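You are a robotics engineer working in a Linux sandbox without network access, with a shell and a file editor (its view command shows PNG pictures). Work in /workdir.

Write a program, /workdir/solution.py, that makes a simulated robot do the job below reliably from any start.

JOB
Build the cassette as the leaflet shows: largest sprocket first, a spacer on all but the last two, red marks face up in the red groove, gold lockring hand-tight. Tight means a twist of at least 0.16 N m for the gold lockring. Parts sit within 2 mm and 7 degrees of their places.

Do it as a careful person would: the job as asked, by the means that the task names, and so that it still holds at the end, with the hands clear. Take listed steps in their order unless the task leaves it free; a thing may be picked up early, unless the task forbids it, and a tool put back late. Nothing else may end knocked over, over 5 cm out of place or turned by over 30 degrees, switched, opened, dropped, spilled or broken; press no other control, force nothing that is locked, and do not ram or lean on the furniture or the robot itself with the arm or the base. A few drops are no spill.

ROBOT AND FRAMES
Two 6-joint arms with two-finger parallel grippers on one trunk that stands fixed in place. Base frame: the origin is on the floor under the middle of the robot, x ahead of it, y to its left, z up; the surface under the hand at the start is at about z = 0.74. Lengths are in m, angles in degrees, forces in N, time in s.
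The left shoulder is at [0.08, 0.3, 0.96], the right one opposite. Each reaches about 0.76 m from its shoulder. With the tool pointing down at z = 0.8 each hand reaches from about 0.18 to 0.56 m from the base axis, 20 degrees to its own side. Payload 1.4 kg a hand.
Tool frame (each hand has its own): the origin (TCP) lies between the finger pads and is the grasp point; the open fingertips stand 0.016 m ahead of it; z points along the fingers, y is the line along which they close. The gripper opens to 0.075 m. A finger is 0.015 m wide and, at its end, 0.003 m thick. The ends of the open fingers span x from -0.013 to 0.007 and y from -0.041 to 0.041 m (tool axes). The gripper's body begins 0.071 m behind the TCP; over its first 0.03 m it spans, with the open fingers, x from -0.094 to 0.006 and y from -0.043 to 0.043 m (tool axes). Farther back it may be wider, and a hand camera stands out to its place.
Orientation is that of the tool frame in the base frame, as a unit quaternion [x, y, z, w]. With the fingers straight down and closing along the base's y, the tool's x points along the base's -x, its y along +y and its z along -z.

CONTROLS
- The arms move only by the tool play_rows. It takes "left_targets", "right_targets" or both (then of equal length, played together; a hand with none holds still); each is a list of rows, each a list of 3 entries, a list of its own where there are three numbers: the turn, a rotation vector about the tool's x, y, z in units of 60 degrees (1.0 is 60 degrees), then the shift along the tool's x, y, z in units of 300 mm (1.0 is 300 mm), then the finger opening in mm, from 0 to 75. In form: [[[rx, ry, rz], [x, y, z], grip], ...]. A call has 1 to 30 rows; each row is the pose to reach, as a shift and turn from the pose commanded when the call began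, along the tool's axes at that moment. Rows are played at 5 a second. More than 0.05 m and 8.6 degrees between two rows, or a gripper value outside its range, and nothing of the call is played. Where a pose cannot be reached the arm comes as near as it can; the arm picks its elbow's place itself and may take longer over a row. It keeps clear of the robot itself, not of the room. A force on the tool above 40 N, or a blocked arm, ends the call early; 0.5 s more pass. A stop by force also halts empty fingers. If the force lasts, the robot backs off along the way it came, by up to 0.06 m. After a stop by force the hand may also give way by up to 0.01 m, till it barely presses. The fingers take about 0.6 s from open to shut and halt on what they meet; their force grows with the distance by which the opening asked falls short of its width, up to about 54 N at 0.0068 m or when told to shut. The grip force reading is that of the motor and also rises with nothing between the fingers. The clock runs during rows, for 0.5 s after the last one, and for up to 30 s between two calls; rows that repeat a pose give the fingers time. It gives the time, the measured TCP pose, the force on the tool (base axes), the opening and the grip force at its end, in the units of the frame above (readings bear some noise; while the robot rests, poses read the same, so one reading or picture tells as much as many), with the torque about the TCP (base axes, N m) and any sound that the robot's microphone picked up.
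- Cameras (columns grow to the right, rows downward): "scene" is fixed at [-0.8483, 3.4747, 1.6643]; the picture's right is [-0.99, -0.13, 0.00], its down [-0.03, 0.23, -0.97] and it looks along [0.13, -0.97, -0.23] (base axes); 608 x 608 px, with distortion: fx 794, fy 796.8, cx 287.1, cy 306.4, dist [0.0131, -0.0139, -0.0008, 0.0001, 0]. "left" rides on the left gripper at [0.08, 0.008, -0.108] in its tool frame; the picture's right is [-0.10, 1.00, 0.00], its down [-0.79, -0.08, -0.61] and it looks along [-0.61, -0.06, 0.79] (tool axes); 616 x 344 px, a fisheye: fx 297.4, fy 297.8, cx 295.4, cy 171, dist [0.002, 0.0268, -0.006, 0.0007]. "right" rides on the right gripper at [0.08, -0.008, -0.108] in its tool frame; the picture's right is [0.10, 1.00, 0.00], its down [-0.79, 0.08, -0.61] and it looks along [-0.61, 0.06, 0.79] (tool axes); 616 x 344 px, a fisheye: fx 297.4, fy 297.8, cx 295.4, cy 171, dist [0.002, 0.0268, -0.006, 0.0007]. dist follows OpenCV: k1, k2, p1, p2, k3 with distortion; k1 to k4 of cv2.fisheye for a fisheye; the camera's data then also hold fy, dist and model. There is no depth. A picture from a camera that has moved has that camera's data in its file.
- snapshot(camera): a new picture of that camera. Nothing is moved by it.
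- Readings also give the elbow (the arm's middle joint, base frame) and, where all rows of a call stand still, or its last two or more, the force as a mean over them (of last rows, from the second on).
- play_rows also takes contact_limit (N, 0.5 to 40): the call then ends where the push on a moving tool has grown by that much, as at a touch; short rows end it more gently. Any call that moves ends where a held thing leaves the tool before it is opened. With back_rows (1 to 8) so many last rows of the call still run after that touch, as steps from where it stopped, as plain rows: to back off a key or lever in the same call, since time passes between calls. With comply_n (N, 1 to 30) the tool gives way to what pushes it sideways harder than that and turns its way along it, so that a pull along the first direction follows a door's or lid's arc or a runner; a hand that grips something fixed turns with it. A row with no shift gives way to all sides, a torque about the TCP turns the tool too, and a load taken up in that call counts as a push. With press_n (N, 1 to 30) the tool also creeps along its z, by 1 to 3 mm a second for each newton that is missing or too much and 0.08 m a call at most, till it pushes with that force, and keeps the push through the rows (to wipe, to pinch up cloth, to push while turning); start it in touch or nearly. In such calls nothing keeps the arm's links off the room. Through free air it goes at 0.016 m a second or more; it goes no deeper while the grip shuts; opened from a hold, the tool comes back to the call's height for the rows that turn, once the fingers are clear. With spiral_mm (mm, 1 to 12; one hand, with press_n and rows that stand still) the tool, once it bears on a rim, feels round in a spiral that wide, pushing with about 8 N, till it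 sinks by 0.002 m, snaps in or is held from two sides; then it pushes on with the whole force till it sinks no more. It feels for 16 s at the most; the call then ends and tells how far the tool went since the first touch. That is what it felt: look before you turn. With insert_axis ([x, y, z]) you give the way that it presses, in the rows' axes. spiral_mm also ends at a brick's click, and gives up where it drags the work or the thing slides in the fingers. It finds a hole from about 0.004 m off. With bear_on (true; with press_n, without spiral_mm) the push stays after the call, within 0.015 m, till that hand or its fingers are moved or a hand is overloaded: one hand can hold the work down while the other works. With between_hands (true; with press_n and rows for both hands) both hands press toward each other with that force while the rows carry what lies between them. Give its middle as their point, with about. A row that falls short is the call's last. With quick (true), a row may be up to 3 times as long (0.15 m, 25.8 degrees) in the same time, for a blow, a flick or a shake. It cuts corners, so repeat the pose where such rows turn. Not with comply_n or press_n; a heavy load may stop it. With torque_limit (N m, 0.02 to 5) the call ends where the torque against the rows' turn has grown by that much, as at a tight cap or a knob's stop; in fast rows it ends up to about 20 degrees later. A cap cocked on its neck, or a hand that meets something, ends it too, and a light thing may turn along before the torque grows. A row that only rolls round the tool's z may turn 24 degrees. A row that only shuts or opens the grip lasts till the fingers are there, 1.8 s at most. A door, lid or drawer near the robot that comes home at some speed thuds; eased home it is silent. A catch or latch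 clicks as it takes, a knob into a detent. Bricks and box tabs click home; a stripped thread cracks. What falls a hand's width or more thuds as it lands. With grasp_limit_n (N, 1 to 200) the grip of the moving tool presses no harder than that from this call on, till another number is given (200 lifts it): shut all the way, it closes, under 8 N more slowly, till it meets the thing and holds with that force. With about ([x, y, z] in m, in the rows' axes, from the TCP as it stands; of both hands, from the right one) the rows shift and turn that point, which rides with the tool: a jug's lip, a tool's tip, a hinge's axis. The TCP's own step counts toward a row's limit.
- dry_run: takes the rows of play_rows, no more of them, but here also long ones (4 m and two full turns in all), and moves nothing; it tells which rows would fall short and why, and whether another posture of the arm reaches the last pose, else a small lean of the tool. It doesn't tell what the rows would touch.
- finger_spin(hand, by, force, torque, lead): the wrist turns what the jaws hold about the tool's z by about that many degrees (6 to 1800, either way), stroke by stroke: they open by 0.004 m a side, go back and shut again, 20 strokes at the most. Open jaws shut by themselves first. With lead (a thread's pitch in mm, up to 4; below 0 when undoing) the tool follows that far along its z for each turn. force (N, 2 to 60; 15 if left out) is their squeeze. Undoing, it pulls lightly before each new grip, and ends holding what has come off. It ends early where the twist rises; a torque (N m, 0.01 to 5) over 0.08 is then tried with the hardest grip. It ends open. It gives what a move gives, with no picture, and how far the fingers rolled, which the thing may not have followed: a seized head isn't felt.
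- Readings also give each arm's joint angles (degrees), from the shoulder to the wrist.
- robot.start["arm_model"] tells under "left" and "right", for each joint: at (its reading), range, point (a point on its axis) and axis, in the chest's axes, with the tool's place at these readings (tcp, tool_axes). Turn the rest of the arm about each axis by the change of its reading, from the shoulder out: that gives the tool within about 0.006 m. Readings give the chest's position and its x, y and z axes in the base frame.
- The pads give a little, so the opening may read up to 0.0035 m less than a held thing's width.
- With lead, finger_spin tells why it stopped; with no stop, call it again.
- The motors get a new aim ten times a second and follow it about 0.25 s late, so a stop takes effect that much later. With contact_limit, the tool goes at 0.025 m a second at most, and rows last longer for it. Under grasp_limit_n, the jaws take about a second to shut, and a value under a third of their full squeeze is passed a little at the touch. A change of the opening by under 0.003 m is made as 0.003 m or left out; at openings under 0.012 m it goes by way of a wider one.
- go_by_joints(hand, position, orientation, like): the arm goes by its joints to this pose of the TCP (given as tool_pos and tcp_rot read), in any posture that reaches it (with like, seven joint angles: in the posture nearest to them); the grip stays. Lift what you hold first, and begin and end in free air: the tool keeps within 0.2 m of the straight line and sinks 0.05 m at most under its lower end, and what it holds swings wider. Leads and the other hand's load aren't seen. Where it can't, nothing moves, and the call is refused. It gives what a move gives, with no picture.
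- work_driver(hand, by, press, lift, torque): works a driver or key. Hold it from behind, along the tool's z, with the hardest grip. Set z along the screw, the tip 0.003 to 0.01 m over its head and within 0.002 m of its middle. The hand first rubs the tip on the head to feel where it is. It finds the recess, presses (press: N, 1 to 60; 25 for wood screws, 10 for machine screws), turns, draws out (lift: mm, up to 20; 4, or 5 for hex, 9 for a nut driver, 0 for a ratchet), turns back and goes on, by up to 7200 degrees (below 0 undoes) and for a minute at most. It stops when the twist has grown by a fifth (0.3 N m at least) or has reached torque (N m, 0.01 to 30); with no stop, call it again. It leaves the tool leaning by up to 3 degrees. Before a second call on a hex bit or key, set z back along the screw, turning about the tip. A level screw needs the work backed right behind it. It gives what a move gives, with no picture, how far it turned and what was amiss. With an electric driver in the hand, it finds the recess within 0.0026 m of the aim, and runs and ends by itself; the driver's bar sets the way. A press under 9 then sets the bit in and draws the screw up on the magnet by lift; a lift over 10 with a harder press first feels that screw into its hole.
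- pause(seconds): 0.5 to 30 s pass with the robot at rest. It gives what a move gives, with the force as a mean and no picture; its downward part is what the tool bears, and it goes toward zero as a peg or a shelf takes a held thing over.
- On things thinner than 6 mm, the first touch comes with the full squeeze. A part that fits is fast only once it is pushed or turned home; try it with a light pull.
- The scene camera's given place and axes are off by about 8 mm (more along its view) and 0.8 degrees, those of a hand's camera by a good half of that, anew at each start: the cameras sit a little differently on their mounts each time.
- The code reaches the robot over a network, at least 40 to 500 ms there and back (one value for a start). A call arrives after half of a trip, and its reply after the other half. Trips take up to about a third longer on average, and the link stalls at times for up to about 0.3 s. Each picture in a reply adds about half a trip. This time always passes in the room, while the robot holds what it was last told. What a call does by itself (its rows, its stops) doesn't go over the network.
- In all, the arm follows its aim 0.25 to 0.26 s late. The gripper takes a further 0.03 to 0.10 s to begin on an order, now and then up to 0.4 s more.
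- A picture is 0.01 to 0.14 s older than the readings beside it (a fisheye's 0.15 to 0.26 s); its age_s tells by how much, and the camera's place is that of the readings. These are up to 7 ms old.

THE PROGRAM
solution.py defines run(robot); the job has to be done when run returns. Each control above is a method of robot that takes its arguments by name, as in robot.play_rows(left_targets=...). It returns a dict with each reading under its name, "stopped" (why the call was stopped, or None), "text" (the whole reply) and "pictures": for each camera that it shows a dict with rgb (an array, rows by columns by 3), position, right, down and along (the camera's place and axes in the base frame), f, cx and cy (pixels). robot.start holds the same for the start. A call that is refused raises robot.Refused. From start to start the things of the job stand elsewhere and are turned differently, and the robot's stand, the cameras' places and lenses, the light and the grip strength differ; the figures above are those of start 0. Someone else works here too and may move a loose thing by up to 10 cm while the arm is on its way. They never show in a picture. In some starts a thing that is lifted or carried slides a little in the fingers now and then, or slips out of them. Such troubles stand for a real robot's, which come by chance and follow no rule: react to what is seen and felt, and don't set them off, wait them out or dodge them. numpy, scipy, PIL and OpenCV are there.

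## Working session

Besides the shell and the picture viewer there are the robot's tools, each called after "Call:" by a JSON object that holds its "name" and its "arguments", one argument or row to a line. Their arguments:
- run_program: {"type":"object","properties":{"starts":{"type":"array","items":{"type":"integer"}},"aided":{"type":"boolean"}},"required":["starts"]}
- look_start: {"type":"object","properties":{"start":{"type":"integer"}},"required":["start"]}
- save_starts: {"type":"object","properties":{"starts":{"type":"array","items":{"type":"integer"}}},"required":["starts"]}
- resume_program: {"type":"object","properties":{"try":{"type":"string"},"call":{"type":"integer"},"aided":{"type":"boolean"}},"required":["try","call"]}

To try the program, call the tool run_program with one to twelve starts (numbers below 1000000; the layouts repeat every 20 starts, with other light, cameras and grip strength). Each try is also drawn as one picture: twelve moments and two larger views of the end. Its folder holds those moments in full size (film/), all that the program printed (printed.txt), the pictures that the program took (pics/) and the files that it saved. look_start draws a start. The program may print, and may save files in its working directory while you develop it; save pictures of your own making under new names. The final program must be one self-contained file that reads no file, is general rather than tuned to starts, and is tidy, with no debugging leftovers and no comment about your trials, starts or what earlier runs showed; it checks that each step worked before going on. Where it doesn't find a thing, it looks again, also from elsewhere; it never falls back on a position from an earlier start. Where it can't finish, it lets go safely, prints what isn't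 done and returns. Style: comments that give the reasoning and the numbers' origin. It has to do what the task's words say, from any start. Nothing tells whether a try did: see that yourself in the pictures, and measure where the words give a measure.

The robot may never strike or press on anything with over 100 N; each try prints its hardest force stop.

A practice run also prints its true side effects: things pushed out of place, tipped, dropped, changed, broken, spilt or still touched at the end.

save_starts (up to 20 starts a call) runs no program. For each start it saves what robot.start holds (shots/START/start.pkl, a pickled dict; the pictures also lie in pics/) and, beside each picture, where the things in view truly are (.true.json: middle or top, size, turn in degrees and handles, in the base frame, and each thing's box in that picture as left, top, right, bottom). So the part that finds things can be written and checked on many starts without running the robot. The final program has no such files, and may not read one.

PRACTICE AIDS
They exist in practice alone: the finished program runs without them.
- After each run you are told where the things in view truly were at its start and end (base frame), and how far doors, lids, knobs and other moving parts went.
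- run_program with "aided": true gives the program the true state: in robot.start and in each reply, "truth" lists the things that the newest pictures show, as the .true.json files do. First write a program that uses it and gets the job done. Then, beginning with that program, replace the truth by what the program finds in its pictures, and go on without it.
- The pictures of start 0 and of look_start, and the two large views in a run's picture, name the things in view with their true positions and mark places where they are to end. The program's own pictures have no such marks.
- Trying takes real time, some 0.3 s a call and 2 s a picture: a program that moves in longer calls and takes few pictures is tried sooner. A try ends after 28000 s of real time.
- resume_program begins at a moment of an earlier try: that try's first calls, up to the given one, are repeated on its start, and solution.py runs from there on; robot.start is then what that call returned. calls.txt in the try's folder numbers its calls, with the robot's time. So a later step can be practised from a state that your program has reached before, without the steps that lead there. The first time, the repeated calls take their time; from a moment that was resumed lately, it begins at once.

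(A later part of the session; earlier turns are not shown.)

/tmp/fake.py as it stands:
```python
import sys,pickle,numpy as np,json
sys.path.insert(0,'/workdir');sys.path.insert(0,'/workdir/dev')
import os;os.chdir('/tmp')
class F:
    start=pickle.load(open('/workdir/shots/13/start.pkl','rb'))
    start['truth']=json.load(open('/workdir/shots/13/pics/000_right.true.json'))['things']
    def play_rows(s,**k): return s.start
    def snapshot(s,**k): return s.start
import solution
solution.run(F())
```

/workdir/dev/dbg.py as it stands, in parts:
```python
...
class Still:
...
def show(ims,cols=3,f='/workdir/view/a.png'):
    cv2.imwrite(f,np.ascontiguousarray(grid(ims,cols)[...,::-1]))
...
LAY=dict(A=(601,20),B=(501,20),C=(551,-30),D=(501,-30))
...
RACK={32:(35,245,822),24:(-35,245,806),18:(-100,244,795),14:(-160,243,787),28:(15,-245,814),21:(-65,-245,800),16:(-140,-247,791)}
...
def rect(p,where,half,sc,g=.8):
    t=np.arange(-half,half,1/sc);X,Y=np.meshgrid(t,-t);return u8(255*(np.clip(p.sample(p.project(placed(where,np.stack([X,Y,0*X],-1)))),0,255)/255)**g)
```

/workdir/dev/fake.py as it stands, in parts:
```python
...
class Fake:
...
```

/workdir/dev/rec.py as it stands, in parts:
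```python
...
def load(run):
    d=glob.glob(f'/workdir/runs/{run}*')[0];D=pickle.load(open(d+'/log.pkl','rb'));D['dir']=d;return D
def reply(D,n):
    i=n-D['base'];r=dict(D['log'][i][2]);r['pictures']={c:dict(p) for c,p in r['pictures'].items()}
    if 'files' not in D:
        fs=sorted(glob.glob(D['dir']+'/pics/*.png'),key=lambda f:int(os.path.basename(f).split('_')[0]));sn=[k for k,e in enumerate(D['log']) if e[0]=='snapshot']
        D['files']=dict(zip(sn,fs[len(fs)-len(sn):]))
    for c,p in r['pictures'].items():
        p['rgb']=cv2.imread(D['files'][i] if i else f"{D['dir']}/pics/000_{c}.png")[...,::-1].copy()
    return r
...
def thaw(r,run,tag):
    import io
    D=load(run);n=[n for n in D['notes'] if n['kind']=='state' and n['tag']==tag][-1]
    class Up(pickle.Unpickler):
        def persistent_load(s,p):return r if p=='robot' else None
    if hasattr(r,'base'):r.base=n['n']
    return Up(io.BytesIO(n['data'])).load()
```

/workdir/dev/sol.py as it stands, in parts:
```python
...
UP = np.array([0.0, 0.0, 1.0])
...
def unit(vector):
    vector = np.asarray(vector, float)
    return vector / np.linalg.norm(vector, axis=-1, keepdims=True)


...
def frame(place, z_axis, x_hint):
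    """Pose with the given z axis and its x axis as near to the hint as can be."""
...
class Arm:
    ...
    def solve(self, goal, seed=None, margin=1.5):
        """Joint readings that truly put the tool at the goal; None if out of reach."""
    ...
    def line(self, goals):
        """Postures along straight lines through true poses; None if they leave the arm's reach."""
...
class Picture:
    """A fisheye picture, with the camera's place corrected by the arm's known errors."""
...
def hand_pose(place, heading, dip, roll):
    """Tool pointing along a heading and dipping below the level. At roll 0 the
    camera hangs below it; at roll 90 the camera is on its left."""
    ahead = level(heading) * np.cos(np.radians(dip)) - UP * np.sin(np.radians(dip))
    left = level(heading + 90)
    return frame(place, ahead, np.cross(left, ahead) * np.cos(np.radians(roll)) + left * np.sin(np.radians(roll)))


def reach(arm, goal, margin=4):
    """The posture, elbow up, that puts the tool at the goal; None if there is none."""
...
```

```bash
cd /workdir; cat src/h_job.py
```

```text
# ---------------------------------------------------------------------------
# The job
# ---------------------------------------------------------------------------

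VIEWS = [((300, 260, 910), 0, 72, 0), ((320, 170, 910), 20, 70, 0), ((330, 150, 900), 30, 70, 30), ((370, 160, 910), 20, 60, 30),
         ((380, 180, 940), 10, 40, 60), ((370, 120, 910), -30, 70, -30), ((320, 120, 930), -70, 50, -60),
         ((600, -30, 1010), -40, 50, -120), ((590, -40, 980), -30, 50, 90), ((430, 20, 970), 40, 30, -150)]
DIP = 45
WATCHING = np.array([15, 52, 48, 40, 65, 108.0])
WORKING_X = 502


class Part:
    """A part's frame has its origin in the middle of its top face, z up, and x away from its red mark."""

    def __init__(self, name, radius, thickness, outline, keyed):
        self.name, self.radius, self.thickness, self.outline, self.keyed = name, radius, thickness, outline, keyed
        self.grip = None        # the tool's pose in the part's frame
        self.room = 0           # how far above its seat the fingers have to let it go

    def spheres(self):
        middles = placed(inverse(self.grip), 0.7 * self.radius * level(np.arange(0, 360, 30)))
        return np.c_[middles, np.full(len(middles), 0.3 * self.radius + 1)]


def sprocket(teeth):
    thickness = SMALLEST_THICKNESS if teeth == SMALLEST else SPROCKET_THICKNESS
    outline = np.vstack([bore_outline(), teeth_outline(teeth)])
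    return Part(f"{teeth}-tooth sprocket", pitch_radius(teeth) + 2.5, thickness, outline, True)


def spacer():
    outline = np.vstack([circle(SPACER_RADIUS, 0, 48, -1), circle(17.75, 0, 48, -1, True)])
    return Part("spacer", SPACER_RADIUS, SPACER_THICKNESS, outline, False)


def rim_grip(heading, dip, depth, height=5):
    """The tool's pose in a part's frame for a grip across its rim, `depth` below its top face.

    The hand dips, so a corner of each pad is lowest; the rim is held `height` above it."""
    tool = hand_pose((0, 0, 0), heading, dip, 0)
    slope = np.tan(np.radians(dip))
    contact = placed(tool, (6.5, 0, TIP_Z)) + height * (UP + level(heading) * max(min((slope - 1 / slope) / 2, 7 / height), -1.5))
    return moved(tool, -contact - depth * UP)


class Job:
    def __init__(self, robot):
        self.arms = {side: Arm(robot, side) for side in ("left", "right")}
        self.room = Room(self.arms)
        self.top = -BODY_LENGTH          # of the stack, from the top of the freehub body
        self.pulled = 0.0

    def other(self, arm):
        return self.arms["right" if arm.side == "left" else "left"]

    def nearer(self, place):
        """The arm on whose side of the board a place (in the hub's frame) lies."""
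        return self.arms["left" if place[1] > 0 else "right"]

    def go(self, arm, tool, margin=18, speed=ROW_MM):
        posture = reach(arm, tool, 2)
        if posture is None:
            raise Trouble(f"the {arm.side} hand can't reach {tool[:3, 3].round()}")
        self.room.travel(arm, posture, margin, speed)

    def park(self, arm):
        self.go(arm, hand_pose((380, 380 * arm.outward, 1000), 0, 45, 0), 25)

    # --- finding things

    def expect_anywhere(self):
        self.room.boxes = dict(trunk=TRUNK, low=(pose(), (0, -900, 0), (1500, 900, 840)), kit=(pose(), (430, -400, 0), (1500, 400, 920)),
                               leaflet=(pose((615, 0, 745), (0, 29, 0)), (0, -230, -50), (300, 230, 310)))

    def views(self, arm):
        side = arm.outward
        for place, heading, dip, roll in VIEWS:
            self.go(arm, hand_pose(np.multiply(place, (1, side, 1)), heading * side, dip, roll * side), 30)
            yield arm.look()

    def calibrate(self):
        self.expect_anywhere()
        for arm in self.arms.values():
            arm.slide(moved(arm.true(), (-40, 0, 90)), speed=30)
            self.go(arm, hand_pose((400, 380 * arm.outward, 1050), 0, 10, 0), 30)
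            opened = arm.look()
            arm.set_grip(0)
            support = find_mount(arm, opened, arm.look())
            say("mount", support)  #D
        pictures = []
        for arm in self.arms.values():
            pictures += self.views(arm)
            self.park(arm)
        self.board = board = Board(self.arms, pictures)
        self.spacers = list(range(SPACERS))
        self.leaflet = board.hub @ pose((115, 0, -174), (0, 29, 0))
        say("hub", board.hub[:3, 3], azimuth(board.hub[:3, 0]), board.pegs[-1], [arm.offset for arm in self.arms.values()])  #D
        self.furnish()

    def refind_board(self, arm):
        self.expect_anywhere()
        pictures = []
        for picture in self.views(arm):
            pictures.append(picture)
            if self.board.refind(pictures):
                return self.furnish()
        raise Trouble("the board wasn't found again")

    def furnish(self):
        """Tell the room where the work stands."""
        board = self.board
        hub, peg_z = board.hub, -HUB_ABOVE_PEGS
        boxes = dict(trunk=TRUNK, board=(hub, (-900, -900, -900), (900, 900, peg_z - 13)),
                     plate=(hub, (-55, -65, -900), (55, 65, peg_z + 3)), hub=(hub, (-28, -28, -900), (28, 28, 0)),
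                     leaflet=(self.leaflet, (0, -180, -50), (200, 180, 310)))
        for number, place in enumerate(board.pegs + [board.lockring]):
            boxes["peg", number] = (hub, place - (22, 22, 20), place + (22, 22, 2))
        if self.top > -BODY_LENGTH:
            for turn in (0, 45):
                boxes["stack", turn] = (hub @ pose(turn=(0, 0, turn)), (-55, -55, -BODY_LENGTH), (55, 55, min(self.top, -25)))
        for teeth, mark in board.marks.items():
            radius = pitch_radius(teeth) + 2.5
            boxes[teeth] = (board.rack_pose(placed(hub, mark)), (-radius, -radius, -5), (radius, radius, 5))
        self.room.boxes = boxes

    # --- at the pegs

    def roomiest(self, arm, place, headings):
        """Of these headings, the one that leaves the hand most room at a peg."""
        def room_at(heading):
            joints = reach(arm, moved(rim_grip(heading, DIP, 0), place + 14 * UP), 6)
            return -99 if joints is None else min(self.room.clearance(arm, joints), 25) - abs(heading + 20 * arm.outward) / 10
        return max(headings, key=room_at)

    def see_peg(self, arm, where, grip):
        """Go above a peg and find it. `where` is a level pose at its top, `grip` the tool's pose from there."""
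        self.go(arm, moved(where @ grip, 45 * UP), 15)
        picture = arm.look()
        found, support = find(picture, circle(PEG_RADIUS, 0, 48, 1), where, (4, 4, 1.5, 0.3, 0.3, 0.01), 16)
        say("peg", difference(found, where), round(support, 2))  #D
        if support < 0.5:
            raise Trouble("a peg isn't where it was")
        return frame(found[:3, 3], UP, where[:3, 0]), picture

    def close_in(self, arm, tool):
        arm.slide(arm.led(moved(tool, 15 * UP)))
        arm.lower_to(tool, 1.2)
        say("at pick", difference(arm.true(), tool))  #D

    def lift_by_rim(self, arm, part, where):
        """Take a part off its peg. At full squeeze the pads sink in by 2 mm and would
        hold the peg's foot too, so they squeeze firmly only once they are above it."""
        tool = where @ part.grip
        self.close_in(arm, tool)
        arm.look()  #D
        arm.set_grip(2 * part.radius - 2.5)
        say("gripped", arm.opening, arm.squeeze, difference(arm.true(), tool))  #D
        arm.look()  #D
        arm.slide(moved(arm.true(), 22 * UP), speed=3)
        rise = difference(arm.true(), tool)[2]
        say("lifted", arm.opening, arm.squeeze, rise, arm.force)  #D
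        if rise < 8:
            raise Trouble(f"the {part.name} sticks on its peg")
        arm.set_grip(2 * part.radius - 7.5)
        arm.slide(moved(tool, 50 * UP))
        say("firm", arm.opening, arm.squeeze)  #D
        arm.look()  #D
        if arm.opening < arm.grip + 1.5:
            raise Trouble(f"the {part.name} isn't in the fingers")

    def shift_board(self, distance):
        """Slide the board along x with both hands, each holding a middle peg."""
        board, starts, lags = self.board, {}, {}
        for arm in self.arms.values():
            row = sorted((peg for peg in board.pegs[:SPACERS] if self.nearer(peg) is arm), key=lambda peg: peg[0])
            place = placed(board.hub, row[1])
            arm.grip = 2 * SPACER_RADIUS + 16
            grip = rim_grip(self.roomiest(arm, place, range(-30, 31, 10)), DIP, 5.5, 4)
            self.close_in(arm, self.see_peg(arm, pose(place), grip)[0] @ grip)
            arm.set_grip(0)
            say("holds", arm.opening, arm.squeeze)  #D
            if arm.opening < SPACER_RADIUS:
                raise Trouble("the board's peg isn't in the fingers")
            starts[arm], lags[arm] = arm.true(), difference(arm.true(arm.command), arm.true())
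        for _ in range(30):
            rests = {arm: distance - difference(arm.true(), starts[arm])[0] for arm in starts}
            say("shift", np.array(list(rests.values())), [difference(arm.true(arm.command), arm.true())[[0, 2, 4]] for arm in starts], [difference(arm.true(), starts[arm])[1:3] for arm in starts])  #D
            if max(rest * np.sign(distance) for rest in rests.values()) < 4:
                break
            for arm, rest in rests.items():
                if abs(difference(arm.true(arm.command), arm.true())[0]) > 70:
                    raise Trouble("the board doesn't slide")
                arm.slide(moved(arm.true(arm.command), (np.clip(0.6 * rest, -14, 14), 0, 0)), speed=5)
        for arm in starts:
            arm.slide(moved(starts[arm], (difference(arm.true(), starts[arm])[0], 0, 0)), speed=5)
        for arm in starts:
            arm.set_grip(2 * SPACER_RADIUS + 16)
            arm.slide(moved(arm.true(), 60 * UP))
        board.hub = moved(board.hub, (distance, 0, 0))
        self.pulled -= distance
        self.furnish()
        for arm in starts:
            self.park(arm)
        self.refind_board(arm)

    def pick_spacer(self, arm):
        part, board = spacer(), self.board
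        number = max(self.spacers, key=lambda number: (self.nearer(board.pegs[number]) is arm, board.pegs[number][0]))
        place = placed(board.hub, board.pegs[number])
        heading = -30 * arm.outward
        part.grip, part.room = rim_grip(heading, DIP, 1.5), 2.5
        turn = self.roomiest(arm, place, range(-60, 61, 10)) - heading
        arm.grip = 2 * part.radius + 16
        peg, _ = self.see_peg(arm, pose(place, turn * UP), part.grip)
        self.lift_by_rim(arm, part, moved(peg, -0.5 * UP))
        self.spacers.remove(number)
        return part

    def see_smallest(self, arm, part, turn, grip):
        """The smallest sprocket's pose on its peg."""
        peg, picture = self.see_peg(arm, pose(placed(self.board.hub, self.board.pegs[-1]), turn * UP), grip)
        middle = peg[:3, 3] + 1.5 * UP
        marks = [picture.on_level(pixel, middle[2]) - middle for pixel, _ in picture.red_spots()]
        marks = [mark for mark in marks if abs(norm(mark) - MARK_RADIUS) < 5]
        if not marks:
            raise Trouble(f"the {part.name}'s mark wasn't seen")
        guess = frame(middle, UP, -marks[0])
        found, support = fit([(picture, teeth_outline(SMALLEST))], guess, (1, 1, 1, 0.3, 0.3, 4))
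        note(picture, part.outline, found)  #D
        say("smallest", marks, azimuth(guess[:3, 0]), difference(found, guess), support)  #D
        return frame(found[:3, 3], UP, found[:3, 0])

    def turn_smallest(self):
        """The smallest sprocket lies flat, and its mark has to point toward the groove's side before
        a dipping hand can bring it to the hub. An upright hand turns it on its peg, while the hub is still bare."""
        part, board = sprocket(SMALLEST), self.board
        arm = self.nearer(board.pegs[-1])
        arm.grip = OPEN - 5
        place = placed(board.hub, board.pegs[-1])
        middle = azimuth(place - arm.points[0])
        where = self.see_smallest(arm, part, 0, hand_pose((0, 0, 15), middle, 90, 0))
        turn = wrapped(azimuth(board.hub[:3, 0]) - azimuth(where[:3, 0]))
        tool = hand_pose(where[:3, 3] + (TIP_Z - 7) * UP, middle - turn / 2, 90, 0)
        arm.slide(moved(tool, 45 * UP, turn / 4 * UP), moved(tool, 30 * UP), speed=20)
        self.close_in(arm, tool)
        arm.set_grip(2 * part.radius - 5)
        say("gripped", arm.opening, arm.squeeze, difference(arm.true(), tool))  #D
        arm.look()  #D
        arm.slide(*[moved(tool, -3 * UP, share * turn * UP) for share in (0.05, 0.5, 1)], speed=25)
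        say("turned", arm.opening, arm.squeeze, difference(arm.true(), tool))  #D
        arm.set_grip(OPEN - 5)
        arm.slide(moved(arm.true(), 60 * UP))
        arm.look()  #D

    def pick_smallest(self):
        part, board = sprocket(SMALLEST), self.board
        arm = self.nearer(board.pegs[-1])
        arm.grip = OPEN - 5
        heading = -30 * arm.outward
        part.grip, part.room = rim_grip(heading, DIP, 1, 5), 1
        where = self.see_smallest(arm, part, 0, part.grip)
        self.lift_by_rim(arm, part, where)
        return arm, part

    # --- at the racks

    def pick_racked(self, teeth):
        part, board = sprocket(teeth), self.board
        arm, mark = self.nearer(board.marks[teeth]), placed(board.hub, board.marks[teeth])
        tips = max(part.radius - 18, SPACER_RADIUS + 0.5)
        part.grip = frame((-tips - TIP_Z, 0, -part.thickness / 2), (1, 0, 0), np.array([0, arm.outward, 0.0]))
        part.room = 0 if self.top == -BODY_LENGTH else 3

        def above(tool, rise, back=0):
            return leaned(arm, moved(tool, rise * UP - back * board.hub[:3, 0]), -board.hub[:3, 1])

        arm.grip = 24
        self.go(arm, above(board.rack_pose(mark) @ part.grip, 45, 85))
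        picture = arm.look()
        seen = [picture.on_level(pixel, mark[2]) for pixel, _ in picture.red_spots()]
        found = min(seen, key=lambda place: norm(place - mark), default=None)
        say("mark", None if found is None else found - mark)  #D
        if found is None or norm(found - mark) > 10:
            raise Trouble(f"the {part.name} isn't in its rack")
        tool = above(board.rack_pose(found) @ part.grip, 0)
        arm.slide(above(tool, 45), above(tool, 22), speed=15)
        arm.lower_to(tool, 1.8)
        say("at pick", difference(arm.true(), tool), np.degrees(np.arccos(-tool[2, 2])).round())  #D
        arm.set_grip(0)
        held = arm.true()
        say("gripped", arm.opening, arm.squeeze, difference(held, tool))  #D
        # The slot lets the sprocket lean by just a degree; rocking it keeps it from binding.
        arm.slide(*[above(moved(held, 1.5 * (-1) ** k * board.hub[:3, 0], 0.5 * (-1) ** (k // 2) * UP), 3 * k) for k in range(1, 9)], speed=4)
        rise = difference(arm.true(), held)[2]
        say("lifted", arm.opening, arm.force, rise)  #D
        if rise < 10:
            raise Trouble(f"the {part.name} sticks in its rack")
        arm.slide(above(tool, 45), speed=6)
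        if not 0.7 < arm.opening < 3:
            raise Trouble(f"the {part.name} isn't in the fingers")
        del board.marks[teeth]
        return arm, part

    # --- putting on

    def watch(self, arm, part):
        """Bring the other hand's camera over the hub; returns that hand and the hub as it sees it."""
        eye, board = self.other(arm), self.board
        eye.grip = 0
        for _ in range(3):
            self.furnish()
            postures = np.array([reach(arm, leaned(arm, board.hub @ pose((0, 0, rise)) @ part.grip, board.hub[:3, 1]), 2)
                                 for rise in (2, 25, self.top + 5)])
            middles, radii = spheres(arm, postures, part.spheres())
            posture, cost = watching_posture(self.room, eye, board.hub[:3, 3], spheres(arm, postures[0]),
                                             (np.vstack(middles), np.tile(radii, 3)), WATCHING)
            sight = (eye.true(posture) @ eye.mount)[:3, 3] - board.hub[:3, 3]  #D
            say("watch", posture, round(cost), round(np.degrees(np.arccos(unit(sight)[2]))), round(norm(sight)))  #D
            self.room.travel(eye, posture, 18)
            hub = board.see_hub(eye.look())
            if hub is not None:
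                return eye, hub
            self.refind_board(eye)
        raise Trouble("the hub wasn't seen")

    def see_held(self, eye, arm, part, hub):
        """Shift and turn that would centre the held part on the hub's axis."""
        guess = arm.true() @ inverse(part.grip)
        picture = eye.look()
        outline = part.outline[~hidden(picture, placed(guess, part.outline[:, :3]), guess @ part.grip, arm.opening)]
        found, support = find(picture, outline, guess, (3, 3, 1, 1.5, 1.5, 4 if part.keyed else 0.01), 14)
        miss = difference(np.eye(4), inverse(hub) @ found)
        note(picture, outline, found)  #D
        say("held", miss, round(support, 2), "kin", difference(found, guess))  #D
        return miss, support

    def enter(self, arm, part, eye, hub):
        """Get the held part onto the splines."""
        board, in_hand = self.board, inverse(part.grip)

        def height():
            return (arm.true() @ in_hand)[2, 3] - board.hub[2, 3] - part.thickness

        def centred(miss, rise):
            """The tool's pose with the part level and on the axis, its underside so high above the hub."""
            now = moved(arm.true() @ in_hand, board.hub[:3, :3] @ miss[:3], miss[5] * UP * part.keyed)
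            return frame(np.r_[now[:2, 3], board.hub[2, 3] + part.thickness + rise], UP, now[:3, 0]) @ part.grip

        self.go(arm, board.hub @ pose((0, 0, 25 + part.thickness)) @ part.grip, 12, 25)
        arm.slide(arm.led(board.hub @ pose((0, 0, 7 + part.thickness)) @ part.grip), speed=5)
        sag = max((arm.true(arm.command) - arm.true())[2, 3], 0)
        say("hover", height(), sag)  #D
        miss, support = self.see_held(eye, arm, part, hub)
        arm.slide(centred(miss, sag + 3), centred(miss, sag - 12), speed=2)
        for attempt in range(14):
            say("height", round(height(), 1), arm.force)  #D
            miss, support = self.see_held(eye, arm, part, hub)
            middle = centred(miss, sag - 12)
            if height() < -5 and norm(miss[:2]) < 3:
                return centred
            if height() < 0 and norm(miss[:2]) < 0.7:
                # On the splines it stays in the middle when it is pushed aside.
                arm.slide(moved(middle, 7 * level(90 * attempt)), speed=4)
                pushed = self.see_held(eye, arm, part, hub)[0]
                arm.slide(middle, speed=4)
                if norm(pushed[:2]) < 0.9:
                    return centred
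            axis = (middle @ in_hand)[:3, 3]
            size, way = (2, 2.8, 2.4, 3.3)[attempt % 4], (-1) ** attempt
            arm.slide(*[moved(middle, size * level(way * angle), part.keyed * np.cos(np.radians(2 * angle)) * UP, axis)
                        for angle in range(45, 361, 45)], middle, rest=0)
        raise Trouble(f"the {part.name} doesn't go onto the splines")

    def put_on(self, arm, part):
        self.room.load[arm.side] = part.spheres()
        eye, hub = self.watch(arm, part)
        centred = self.enter(arm, part, eye, hub)
        lowest = self.top + part.room
        # Near the shoulder the wrist can't hold the hand level all the way down; the part drops the rest.
        down = next(tool for tool in (centred(np.zeros(6), rise) for rise in np.arange(lowest - 3, 9, 2))
                    if reach(arm, tool, 2) is not None)
        arm.slide(down, speed=3)
        say("down", round((arm.true() @ inverse(part.grip))[2, 3] - self.board.hub[2, 3] - part.thickness, 1), "aim", lowest, arm.force, arm.torque)  #D
        arm.look()  #D
        back = -level(azimuth(down[:3, 2]))
        dip = np.cross(back, UP)
        if arm.opening < 10:
            arm.set_grip(7)
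            away = [leaned(arm, moved(down, 26 * back, 6 * dip, placed(down, (0, 0, TIP_Z))), dip)]
            away.append(leaned(arm, moved(away[0], 45 * back + 20 * UP, 10 * dip), dip))
        else:
            arm.set_grip(min(2 * part.radius + 10, OPEN))
            away = [moved(down, 15 * back + 12 * UP), moved(down, 80 * back + (20 - lowest) * UP)]
        self.room.load[arm.side] = None
        arm.slide(away[0], speed=4)
        arm.slide(away[1], speed=10)
        arm.look()  #D
        self.top += part.thickness
        picture = eye.look()
        seat = hub @ pose((0, 0, self.top))
        found, support = find(picture, part.outline, seat, (1, 1, 8, 3, 3, 3 if part.keyed else 0.01), 6)
        note(picture, part.outline, found)  #D
        say("SEATED", part.name, difference(inverse(seat) @ found, np.eye(4)), round(support, 2), truth(part.name))  #D
        self.furnish()

    def fetch_board(self):
        if self.board.hub[0, 3] > WORKING_X + 12:
            self.shift_board(WORKING_X - self.board.hub[0, 3])

    def add_racked(self, teeth):
        arm, part = self.pick_racked(teeth)
        self.put_on(arm, part)
        return arm

    def add_spacer(self, arm):
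        self.put_on(arm, self.pick_spacer(arm))

    def add_smallest(self):
        self.put_on(*self.pick_smallest())
```

```bash
cd /workdir; cat solution.py; for f in hook rec dbg see fake2 fake; do echo "## $f"; cat dev/$f.py; done
```

```text
import sys;sys.path.insert(0,'/workdir/dev')
from hook import *
def job(r):
    hook(r);J=Job(r);J.calibrate();rec.freeze(r,J,'survey')
    J.fetch_board();J.turn_smallest();rec.freeze(r,J,'ready')
    for n in RACKED:
        a=J.add_racked(n);rec.freeze(r,J,n)
        if n!=14:J.add_spacer(a);rec.freeze(r,J,f's{n}')
    J.add_smallest();rec.freeze(r,J,12)
def run(robot):rec.main(robot,job,3000)
## hook
import sys;sys.path.insert(0,'/workdir/dev')
import rec,sol
from sol import *
def hook(r):
    sol.DEV['r']=r;plain=sol.Arm.look
    def look(a):
        p=plain(a);p.n=r.n;r.note('look',h=a.side,tag=sys._getframe(1).f_code.co_name,q=a.joints.copy(),cmd=a.command.copy(),opening=a.opening,camera=p.camera.copy(),tool=p.tool.copy(),focal=p.focal);return p
    sol.Arm.look=look
## rec
"""Dev harness: records every call (pictures are in the try's pics folder)."""
import sys,pickle,os,threading,time,traceback,glob,json
import numpy as np,cv2
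cv2.setNumThreads(0)
np.set_printoptions(suppress=True,linewidth=220,precision=2)
def watchdog(sec,rec=None):
    def bark():
        print('WATCHDOG',flush=True)
        if rec:rec.save()
        os._exit(3)
    t=threading.Timer(sec,bark);t.daemon=True;t.start();return t
def strip(r):
    r=dict(r);r['pictures']={c:{k:v for k,v in p.items() if k!='rgb'} for c,p in r.get('pictures',{}).items()};return r
class Rec:
    def __init__(s,robot,base=0):
        s.robot=robot;s.start=robot.start;s.Refused=robot.Refused;s.log=[('start',{},strip(robot.start))];s.base=base;s.notes=[];s.out=open('log.txt','w');s.t0=time.time()
    def __getattr__(s,name):
        if name.startswith('__'):raise AttributeError(name)
        f=getattr(s.robot,name)
        def g(**kw):
            r=f(**kw);s.log.append((name,kw,strip(r)));s.last=r
            if 'truth' in r and name=='snapshot':s.truth={t['name']+('' if t['name']!='cassette spacer' else str(i)):t for i,t in enumerate(r['truth'])}
            if r.get('stopped'):s.say('STOPPED',r['stopped'],r['text'][:300])
            return r
        return g
    @property
    def n(s):return s.base+len(s.log)-1
    def say(s,*a):print(f'[{s.n}]',*a,file=s.out,flush=True)
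    def note(s,kind,**kw):s.notes.append(dict(kind=kind,n=s.n,**kw))
    def save(s):pickle.dump(dict(log=s.log,notes=s.notes,base=s.base),open('log.pkl','wb'))
def main(robot,fn,limit=900,base=0):
    rec=Rec(robot,base);w=watchdog(limit,rec)
    try:fn(rec)
    except Exception:
        rec.say(traceback.format_exc());print(traceback.format_exc()[-600:])
    finally:
        w.cancel();rec.save();print('calls',rec.n,'real',round(time.time()-rec.t0),'cpu',round(time.process_time()))
def load(run):
    d=glob.glob(f'/workdir/runs/{run}*')[0];D=pickle.load(open(d+'/log.pkl','rb'));D['dir']=d;return D
def reply(D,n):
    i=n-D['base'];r=dict(D['log'][i][2]);r['pictures']={c:dict(p) for c,p in r['pictures'].items()}
    if 'files' not in D:
        fs=sorted(glob.glob(D['dir']+'/pics/*.png'),key=lambda f:int(os.path.basename(f).split('_')[0]));sn=[k for k,e in enumerate(D['log']) if e[0]=='snapshot']
        D['files']=dict(zip(sn,fs[len(fs)-len(sn):]))
    for c,p in r['pictures'].items():
        p['rgb']=cv2.imread(D['files'][i] if i else f"{D['dir']}/pics/000_{c}.png")[...,::-1].copy()
    return r
def freeze(r,obj,tag):
    """pickle obj (without the robot / picture pixels) into the notes"""
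    import io
    class Pk(pickle.Pickler):
        def persistent_id(s,o):
            if o is r:return 'robot'
            if isinstance(o,np.ndarray) and o.size>100000:return 'big'
    b=io.BytesIO();Pk(b).dump(obj);r.note('state',tag=tag,data=b.getvalue());r.say('STATE',tag)
def thaw(r,run,tag):
    import io
    D=load(run);n=[n for n in D['notes'] if n['kind']=='state' and n['tag']==tag][-1]
    class Up(pickle.Unpickler):
        def persistent_load(s,p):return r if p=='robot' else None
    if hasattr(r,'base'):r.base=n['n']
    return Up(io.BytesIO(n['data'])).load()
## dbg
import sys,pickle,numpy as np,cv2
sys.path.insert(0,'/workdir/dev')
import sol
from sol import *
np.set_printoptions(suppress=True,linewidth=220,precision=2)
class Still:
    def __init__(s,start):s.start=start
def grid(ims,cols):
    h=max(i.shape[0] for i in ims);w=max(i.shape[1] for i in ims)
    M=np.zeros(((len(ims)+cols-1)//cols*h,cols*w,3),np.uint8)
    for k,i in enumerate(ims):M[k//cols*h:k//cols*h+i.shape[0],k%cols*w:k%cols*w+i.shape[1]]=i
    return M
def show(ims,cols=3,f='/workdir/view/a.png'):
    cv2.imwrite(f,np.ascontiguousarray(grid(ims,cols)[...,::-1]))
def u8(a):return np.ascontiguousarray(np.clip(a,0,255).astype(np.uint8))
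def ring(im,uv,col,r=6):cv2.circle(im,tuple(int(round(v)) for v in uv),r,col,1)
def load8(s):
    D=pickle.load(open(f'/workdir/runs/008_start{s}/log.pkl','rb'));R=Still(D['start']);A={h:Arm(R,h) for h in('left','right')};P=[]
    for e in D['log']:
        A[e['h']].read(e['read']);p=Picture(A[e['h']],e['pic']);p.tag=e['tag'];p.cmd=e['q'][A[e['h']].real];P.append(p)
    return A,P
LAY=dict(A=(601,20),B=(501,20),C=(551,-30),D=(501,-30))
def lay(s):
    s%=20
    return 'A' if s in(0,4) else 'B' if s in(1,5,8) else 'C' if s in(2,6,9,11) else 'D'
RACK={32:(35,245,822),24:(-35,245,806),18:(-100,244,795),14:(-160,243,787),28:(15,-245,814),21:(-65,-245,800),16:(-140,-247,791)}
def over(p,outl,where,scale=3,col=(0,255,0),im=None):
    if im is None:im=cv2.resize(u8(255*(p.rgb/255)**.7),None,fx=scale,fy=scale,interpolation=cv2.INTER_CUBIC)
    for q in p.project(placed(where,outl[:,:3])):
        x,y=np.round((q+.5)*scale-.5).astype(int)
        if 0<=x<im.shape[1]-1 and 0<=y<im.shape[0]-1:im[y:y+2,x:x+2]=col
    return im
def crop(p,im,point,half,scale=3):
    u=np.round(p.project(np.array(point,float))*scale).astype(int);h=half*scale
    im=cv2.copyMakeBorder(im,h,h,h,h,cv2.BORDER_CONSTANT);u=np.clip(u,0,[616*scale,344*scale])
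    return im[u[1]:u[1]+2*h,u[0]:u[0]+2*h]
def noted(D,n):
    import rec
    N=[x for x in D['notes'] if x['kind']=='look' and x['n']==n][0];d=rec.reply(D,n)['pictures'][N['h']];p=Picture.__new__(Picture)
    p.rgb=d['rgb'].astype(np.float32);p.centre=np.array([d['cx'],d['cy']]);p.bend=np.r_[np.array(d['dist'])[::-1],1];p.focal=N['focal'];p.camera=N['camera'];p.tool=N['tool'];p.note=N;return p
def rect(p,where,half,sc,g=.8):
    t=np.arange(-half,half,1/sc);X,Y=np.meshgrid(t,-t);return u8(255*(np.clip(p.sample(p.project(placed(where,np.stack([X,Y,0*X],-1)))),0,255)/255)**g)
## see
"""see.py run tag[,tag] [cols] [first:last] : contact sheet of noted pictures"""
import sys;sys.path.insert(0,'/workdir/dev')
from dbg import *;import rec
D=rec.load(sys.argv[1]);tags=sys.argv[2].split(',');ims=[]
N=[n for n in D['notes'] if n['kind']=='look' and (n['tag'] in tags or tags==['all'])]
if len(sys.argv)>4:N=eval('N['+sys.argv[4]+']')
for n in N:
    im=rec.reply(D,n['n'])['pictures'][n['h']]['rgb'];cv2.putText(im,f"{n['n']} {n['h']} {n['tag']}",(5,15),0,.5,(255,255,0),1);ims.append(im)
show(ims,int(sys.argv[3]) if len(sys.argv)>3 else 3)
## fake2
"""Fake robot with stubbed vision for offline checks: fake2.py LAYOUT"""
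import sys,os;sys.path[:0]=['/workdir','/workdir/dev']
from fake import *;import sol,solution
from dbg import LAY,RACK
L=sys.argv[1] if len(sys.argv)>1 else 'C';H=np.r_[LAY[L],0.];B=[]
def init(s,A,P):
    s.hub=pose(H+(0,0,919));s.marks={t:np.array([x,y,z+20.7-919]) for t,(x,y,z) in RACK.items()};s.lockring=np.array([-145,-42,768-919.]);s.triangle=np.array([-40,0,-151.])
    s.pegs=[np.array([x,y,-153.5]) for x,y in[(x,y) for x in(-155,-80,-5) for y in(122,-122)]+[(-145,42)]];B.append(s)
sol.Board.__init__=init;sol.Board.refind=lambda s,p:True;sol.Board.see_hub=lambda s,p:s.hub
sol.find_mount=lambda *a:1;sol.find=lambda p,o,g,*a,**k:(g,1.);sol.fit=lambda v,g,*a,**k:(g,1.)
M12=[20.7];ts=sol.Job.turn_smallest
def ts2(s):ts(s);M12[0]=-20.7
sol.Job.turn_smallest=ts2
sol.Picture.red_spots=lambda p:[(p.project(placed(B[0].hub,m)),np.zeros(3)) for m in list(B[0].marks.values())+[B[0].pegs[-1]+(M12[0],0,1.5)]]
F=Fake(13);rep=F.rep;W=dict(left=1.4,right=1.4)
def rep2():
    r=rep()
    for h in F.g:
        g=F.g[h];T=F.cmd[h];r[h+'_opening']=((g+3 if 25<g<52 else g) if g>1 else 38 if T[2,3]<800 and T[2,2]>-.9 else 1.4)/1000
    return r
F.rep=rep2
os.chdir('/tmp');solution.run(F)
## fake
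"""Kinematic stand-in robot for offline checks of loops and row limits."""
import sys,pickle,json,os,numpy as np
sys.path[:0]=['/workdir','/workdir/dev']
from sol import *
class Fake:
    class Refused(Exception):pass
    def __init__(s,n=13):
        s.start=pickle.load(open(f'/workdir/shots/{n}/start.pkl','rb'));s.A={h:Arm(s,h) for h in('left','right')};s.cmd={h:a.tool(a.joints) for h,a in s.A.items()};s.g=dict(left=75,right=75)
    def rep(s):
        r=dict(s.start);r['pictures']={}
        for h,a in s.A.items():
            q=np.zeros(7);q[a.real]=a.joints;r[h+'_joint angles']=q.round(1).tolist();r[h+'_tool_pos']=(a.tool(a.joints)[:3,3]/1000).round(4).tolist();r[h+'_opening']=s.g[h]/1000
        return r
    def put(s,h,T):
        q=s.A[h].solve(T,margin=-3);assert q is not None,'unreachable';s.A[h].joints=q;s.cmd[h]=T
    def play_rows(s,**k):
        for h in s.A:
            rows=k.get(h+'_targets');T0=s.cmd[h]
            if rows:
                assert len(rows)<=30
                for r,t,g in rows:
                    T=T0@pose(np.array(t)*300,np.array(r)*60);d=difference(T,s.cmd[h]);assert norm(d[:3])<=50 and norm(d[3:])<=8.6,d;s.put(h,T);s.g[h]=g
        return s.rep()
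    def go_by_joints(s,hand,position,orientation,like=None):
        T=pose(np.array(position)*1000,Rotation.from_quat(orientation).as_rotvec(degrees=True));s.put(hand,T);return s.rep()
    def pause(s,**k):return s.rep()
    def snapshot(s,camera):
        a=s.A[camera];p=dict(s.start['pictures'][camera]);C=a.tool(a.joints)@a.given_mount;p.update(position=C[:3,3]/1000,right=C[:3,0],down=C[:3,1],along=C[:3,2]);return dict(pictures={camera:p},stopped=None,text='')
if __name__=='__main__':
    os.chdir('/tmp');import solution;solution.run(Fake(int(sys.argv[1]) if len(sys.argv)>1 else 13))
```

```bash
cd /workdir; cat runs/019_start40/log.txt | cut -c1-260; cat runs/019_start30/log.txt | cut -c1-220 | tail -22; ls runs/019_start40 runs/019_start40/film; python dev/see.py 019_start40 see_peg,turn_smallest 3
```

```text
[6] mount 0.9926470588235294
[12] mount 1.0
[58] pegs 7 105 [0.21 0.47 1.12]
[58] floors 7 [-162.58 -161.24 -161.05 -160.96 -159.82 -159.74 -159.17]
[58] hub [598.33  31.96 917.  ] 0.8843998342102757 [-146.25   41.84 -153.03] [array([-1.87, -0.02,  0.72,  1.46, -0.45, -0.33]), array([ 0.76,  0.52, -0.29, -0.07, -0.3 ,  0.8 ])]
[58] STATE survey
[60] peg [-0.06  0.28  1.2  -0.03  0.1   0.  ] 1.0
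[63] at pick [-0.53  0.42  0.32 -0.03 -0.05  0.05]
[64] holds 38.9 53.9
[66] peg [ 2.45  1.05  0.54 -0.   -0.01  0.  ] 0.98
[68] at pick [-0.49 -0.15 -0.3  -0.11  0.05 -0.  ]
[69] holds 38.9 54.1
[69] shift [-96.33 -96.33] [array([-0.33, -1.66,  0.19]), array([ 0.16, -2.32,  0.14])] [array([0., 0.]), array([0., 0.])]
[71] shift [-94.93 -94.32] [array([-12.94,  -1.92,   2.16]), array([-11.84,  -2.62,   2.34])] [array([-1.14,  0.27]), array([1.6 , 0.29])]
[73] shift [-87.11 -84.22] [array([-19.12,  -2.66,   3.81]), array([-15.74,  -3.17,   3.38])] [array([-1.4 ,  1.01]), array([2.86, 0.85])]
[75] shift [-73.31 -70.44] [array([-19.31,  -2.9 ,   3.25]), array([-15.96,  -3.62,   3.22])] [array([-0.79,  1.25]), array([3.69, 1.3 ])]
[77] shift [-60.87 -54.52] [array([-20.88,  -3.34,   3.42]), array([-14.03,  -3.65,   2.78])] [array([0.02, 1.68]), array([4.65, 1.32])]
[79] shift [-44.28 -42.11] [array([-18.29,  -4.03,   3.34]), array([-15.62,  -3.93,   2.95])] [array([0.46, 2.37]), array([4.39, 1.61])]
[81] shift [-29.79 -24.31] [array([-17.79,  -4.42,   3.3 ]), array([-11.83,  -5.9 ,   2.68])] [array([-0.01,  2.76]), array([0.49, 3.57])]
[83] shift [-8.  -7.2] [array([-10.01,  -4.95,   2.48]), array([-8.71, -5.69,  1.91])] [array([0.32, 3.29]), array([1.87, 3.37])]
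[85] shift [-2.43 -2.08] [array([-9.23, -5.09,  2.21]), array([-7.91, -5.46,  1.83])] [array([-0.18,  3.43]), array([1.38, 3.14])]
[95] refind 4 3.8 [32.01 -1.2   0.    0.    0.    1.12]
[97] refind 9 5.3 [33.64  0.39  0.    0.    0.    1.12]
[99] peg [ 5.64 -1.83 -1.65 -0.02  0.07  0.  ] 0.54
[99] smallest [array([18.83,  1.69,  0.  ])] -174.86288164653078 [-0.98  1.73  2.47 -0.14 -0.17 -3.13] 0.9583333333333334
[103] at pick [-0.48  0.03 -0.96 -0.05 -0.01 -0.2 ]
[104] gripped 51.8 26.0 [-0.4   0.6  -1.64 -0.07  0.11 -0.09]
[107] STOPPED stopped in row 8 (left hand): the held thing left the tool; the commanded pose is now the measured one time: 244.7
left_tool_pos: [0.3988, 0.056, 0.7748]
left_tcp_rot: [-0.108, 0.994, 0.001, 0.03]
left_contact_force: [1.3, 0.4, -0.2]
left_ft_torque: [-0.02, 0.0, -0.01]
left_opening: 0.0485
left_finger_force: 49.6
left_joint angles: [32.4, 47.7, 0.0, 84.5, 45.2, 92.2, 44.7]
left_elbow: [0.242, 0.185, 
[107] Traceback (most recent call last):
  File "/workdir/dev/rec.py", line 33, in main
    try:fn(rec)
        ~~^^^^^
  File "solution.py", line 5, in job
    J.fetch_board();J.turn_smallest();rec.freeze(r,J,'ready')
                    ~~~~~~~~~~~~~~~^^
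  File "/workdir/dev/sol.py", line 1226, in turn_smallest
    arm.slide(*[moved(tool, -3 * UP, share * turn * UP) for share in (0.05, 0.5, 1)], speed=25)
    ~~~~~~~~~^^^^^^^^^^^^^^^^^^^^^^^^^^^^^^^^^^^^^^^^^^^^^^^^^^^^^^^^^^^^^^^^^^^^^^^^^^^^^^^^^^
  File "/workdir/dev/sol.py", line 271, in slide
    raise Trouble(f"the {self.side} hand met something at {self.true()[:3, 3].round()}")
sol.Trouble: the left hand met something at [397.  72. 773.]

left_tool_pos: [0.3565, 0.0144, 0.772]
left_tcp_rot: [-0.353, 0.936, 0.012, -0.005]
left_contact_force: [0.3, -0.2, 1.0]
left_mean force: [1.35, -0.17, 0.79]
left_ft_torque: [0.02, -0.04, -0.04]
left_opening: 0.0493
left_finger_force: 4.6
left_joint angles: [38.0, 45.7, 0.0, 89.6, 46.2, 
[68] Traceback (most recent call last):
  File "/workdir/dev/rec.py", line 33, in main
    try:fn(rec)
        ~~^^^^^
  File "solution.py", line 5, in job
    J.fetch_board();J.turn_smallest();rec.freeze(r,J,'ready')
                    ~~~~~~~~~~~~~~~^^
  File "/workdir/dev/sol.py", line 1226, in turn_smallest
    arm.slide(*[moved(tool, -3 * UP, share * turn * UP) for share in (0.05, 0.5, 1)], speed=25)
    ~~~~~~~~~^^^^^^^^^^^^^^^^^^^^^^^^^^^^^^^^^^^^^^^^^^^^^^^^^^^^^^^^^^^^^^^^^^^^^^^^^^^^^^^^^^
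  File "/workdir/dev/sol.py", line 271, in slide
    raise Trouble(f"the {self.side} hand met something at {self.true()[:3, 3].round()}")
sol.Trouble: the left hand met something at [359.   5. 773.]

runs/019_start40:
calls.txt
film
film.png
log.pkl
log.txt
pics
printed.txt
solution.py

runs/019_start40/film:
00_0s.png
01_24s.png
02_36s.png
03_58s.png
04_77s.png
05_89s.png
06_114s.png
07_134s.png
08_158s.png
09_188s.png
10_209s.png
11_245s.png
```

View /workdir/view/a.png

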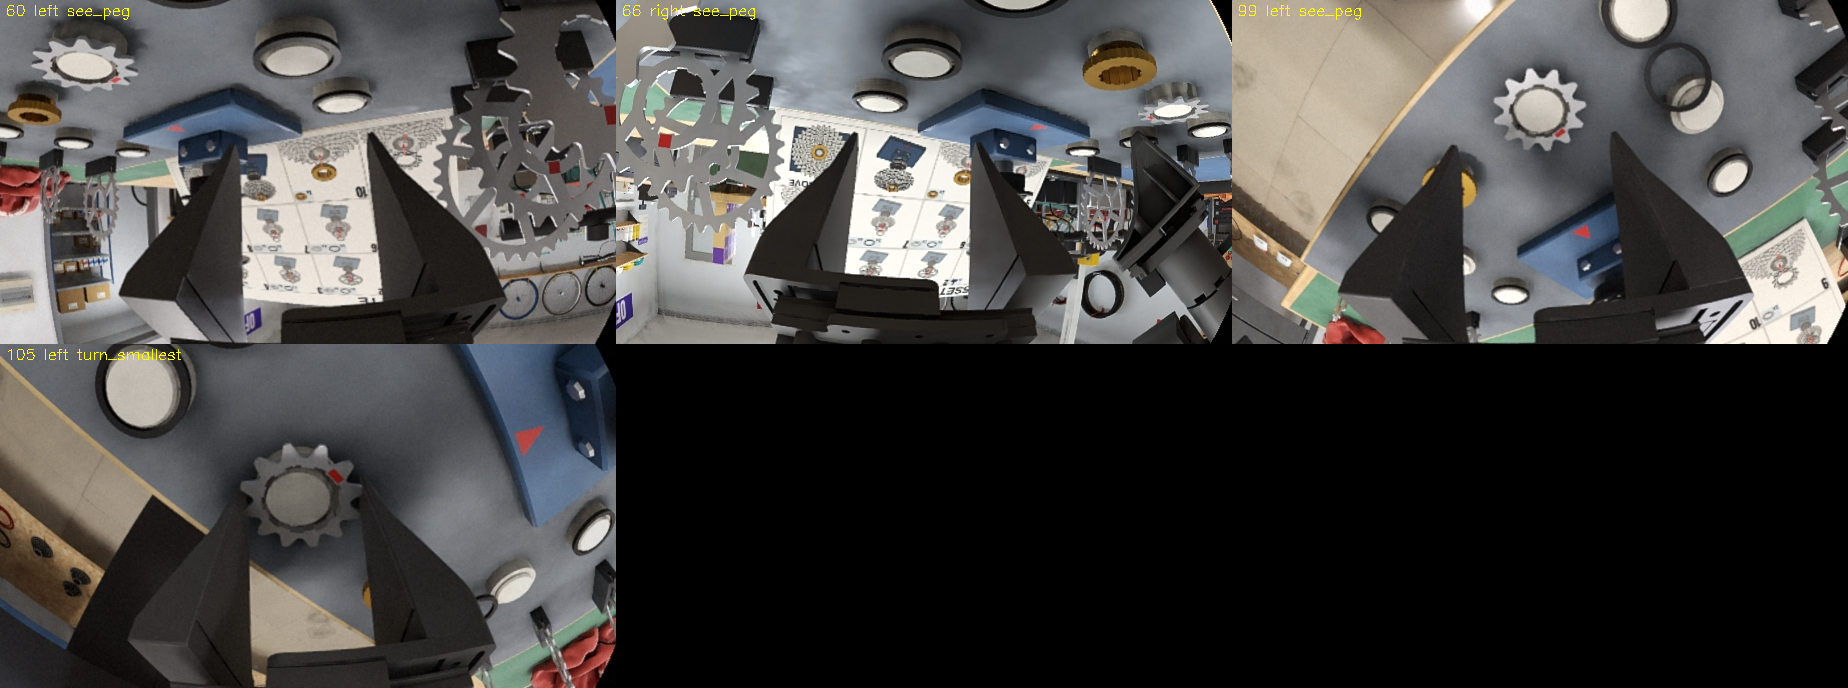

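```bash
cd /workdir
cat > /tmp/k1.py <<'E'
import sys;sys.path.insert(0,'/workdir/dev')
from fake import *
from dbg import LAY,RACK
F=Fake(13);L,R=F.A['left'],F.A['right']
rng=np.random.default_rng(0)
def anyreach(arm,T,m=3):
    q=reach(arm,T,m)
    if q is not None:return q
    for k in range(3):
        q=arm.solve(T,np.array([rng.uniform(-40,40),rng.uniform(20,80),rng.uniform(30,100),rng.uniform(-60,60),rng.uniform(20,160),rng.uniform(-100,100)]),m)
        if q is not None:return q
print('max hub x for the 32T by approach angle phi (0=from above, +=from outside)')
for phi in (-75,-60,-40,-20,0,20,40,60,75):
  out=[]
  for flip in (1,-1):
    best=None
    for hx in range(490,640,10):
        c=np.array([hx+35,265,822.]);z=np.array([0,-np.sin(np.radians(phi)),-np.cos(np.radians(phi))])
        T=frame(c-z*(49+16)+25*UP,z,flip*np.cross([1,0,0],z))
        q=anyreach(L,T)
        if q is None:break
        best=(hx,q.round().tolist())
    out.append(best)
  print(phi,out)
print('12T direct')
for name,arm in(('L',L),('R',R)):
  for dip in (30,45,55,65):
   for roll in (0,180):
    ok=[]
    for h in range(-180,180,10):
        a=anyreach(arm,hand_pose((356,12,775),h,dip,roll));
        if a is None:continue
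        b=anyreach(arm,hand_pose((501,-30,935),h+180,dip,roll))
        if b is not None:ok.append(h)
    print(name,dip,roll,ok)
E
timeout 550 python /tmp/k1.py
```

```text
max hub x for the 32T by approach angle phi (0=from above, +=from outside)
-75 [None, None]
-60 [None, None]
-40 [None, None]
-20 [None, None]
0 [(500, [9.0, 53.0, 43.0, 84.0, 90.0, -81.0]), (500, [-1.0, 51.0, 48.0, 82.0, 90.0, 89.0])]
20 [(500, [-0.0, 51.0, 47.0, 82.0, 70.0, -90.0]), (500, [-10.0, 55.0, 47.0, 82.0, 70.0, 79.0])]
40 [None, None]
60 [None, None]
75 [None, None]
12T direct
L 30 0 []
L 30 180 []
L 45 0 []
L 45 180 [-150]
L 55 0 []
L 55 180 [-160, -150]
L 65 0 []
L 65 180 [-160, 80]
R 30 0 []
R 30 180 []
R 45 0 [140]
R 45 180 [140]
R 55 0 [150]
R 55 180 [140, 150]
R 65 0 []
R 65 180 [140, 150]
```

```bash
cd /workdir; python dev/see.py 019_start40 views 3 4:10
```

```text
(no output)
```

View /workdir/view/a.png

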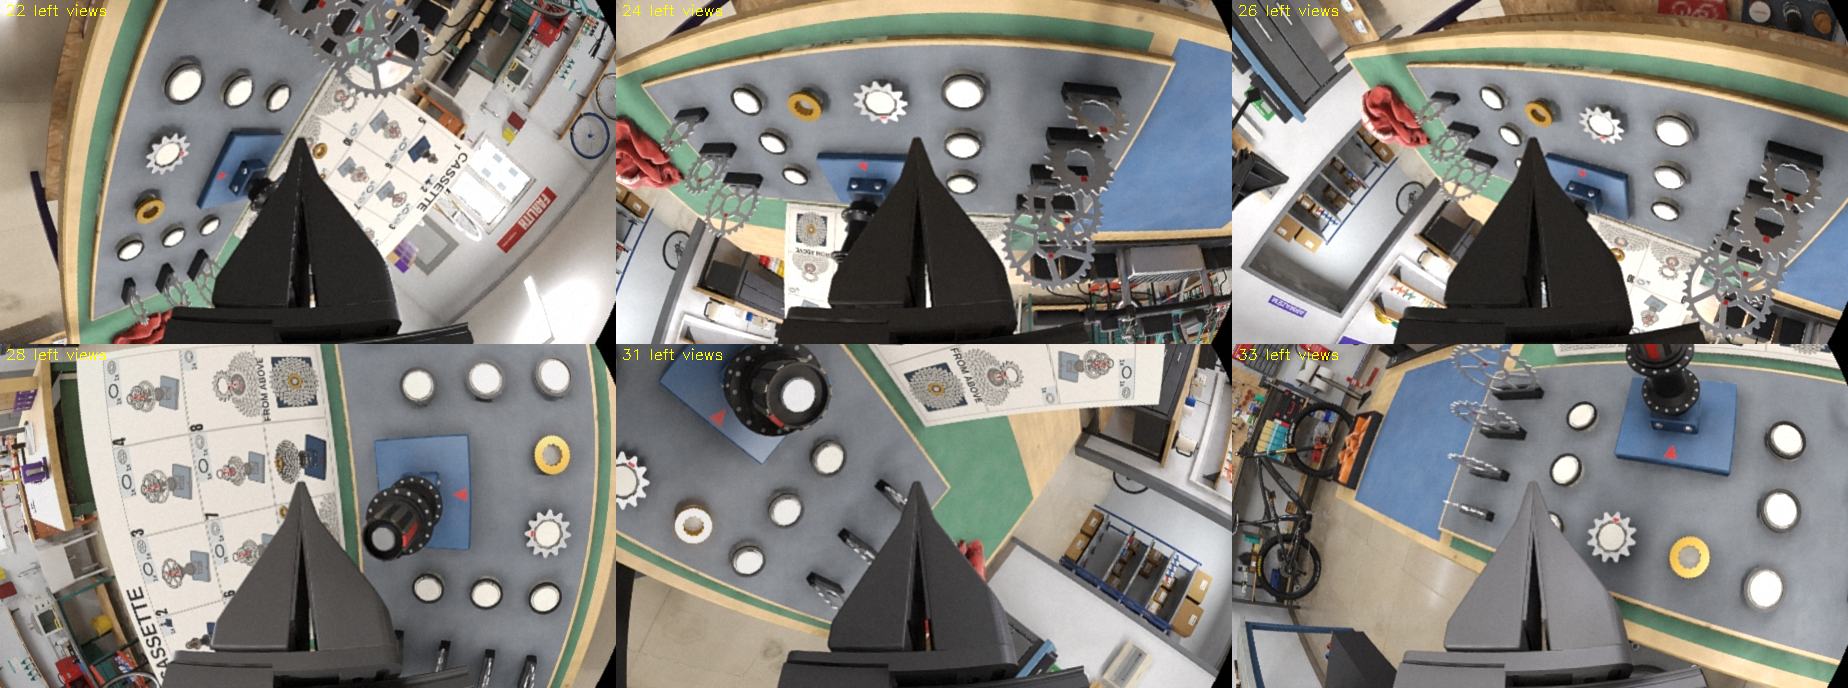

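```bash
cd /workdir; cat > /tmp/v1.py <<'E'
import sys;sys.path.insert(0,'/workdir/dev')
from dbg import *;import rec
D=rec.load('019_start30');r=Still(D['log'][0][2]);J=rec.thaw(r,'019_start30','survey')
ims=[]
for n in [n for n in D['notes'] if n['kind']=='look' and n['tag']=='views']:
    if n['n'] not in(22,24,33,47,56,57,55):continue
    a=J.arms[n['h']];a.joints=n['q'];p=Picture(a,rec.reply(D,n['n'])['pictures'][n['h']])
    H=J.board.hub;e=p.camera[:3,3]-H[:3,3];z=unit(e*(1,1,0));W=frame(H[:3,3]-85*UP,z,np.cross(UP,z))
    im=rect(p,W,95,3,.6)
    for zz in range(750,930,10):
        y=int((95-(zz-(919-85)))*3);cv2.line(im,(0,y),(12,y),(255,255,0),1);cv2.putText(im,str(zz),(14,y+4),0,.35,(255,255,0),1)
    for xx in range(-60,61,10):cv2.line(im,(285+3*xx,0),(285+3*xx,8),(255,255,0),1)
    cv2.putText(im,f"{n['n']} {e.round()}",(100,25),0,.5,(0,255,0),1);ims.append(im)
show(ims,3)
E
timeout 100 python /tmp/v1.py
```

```text
(no output)
```

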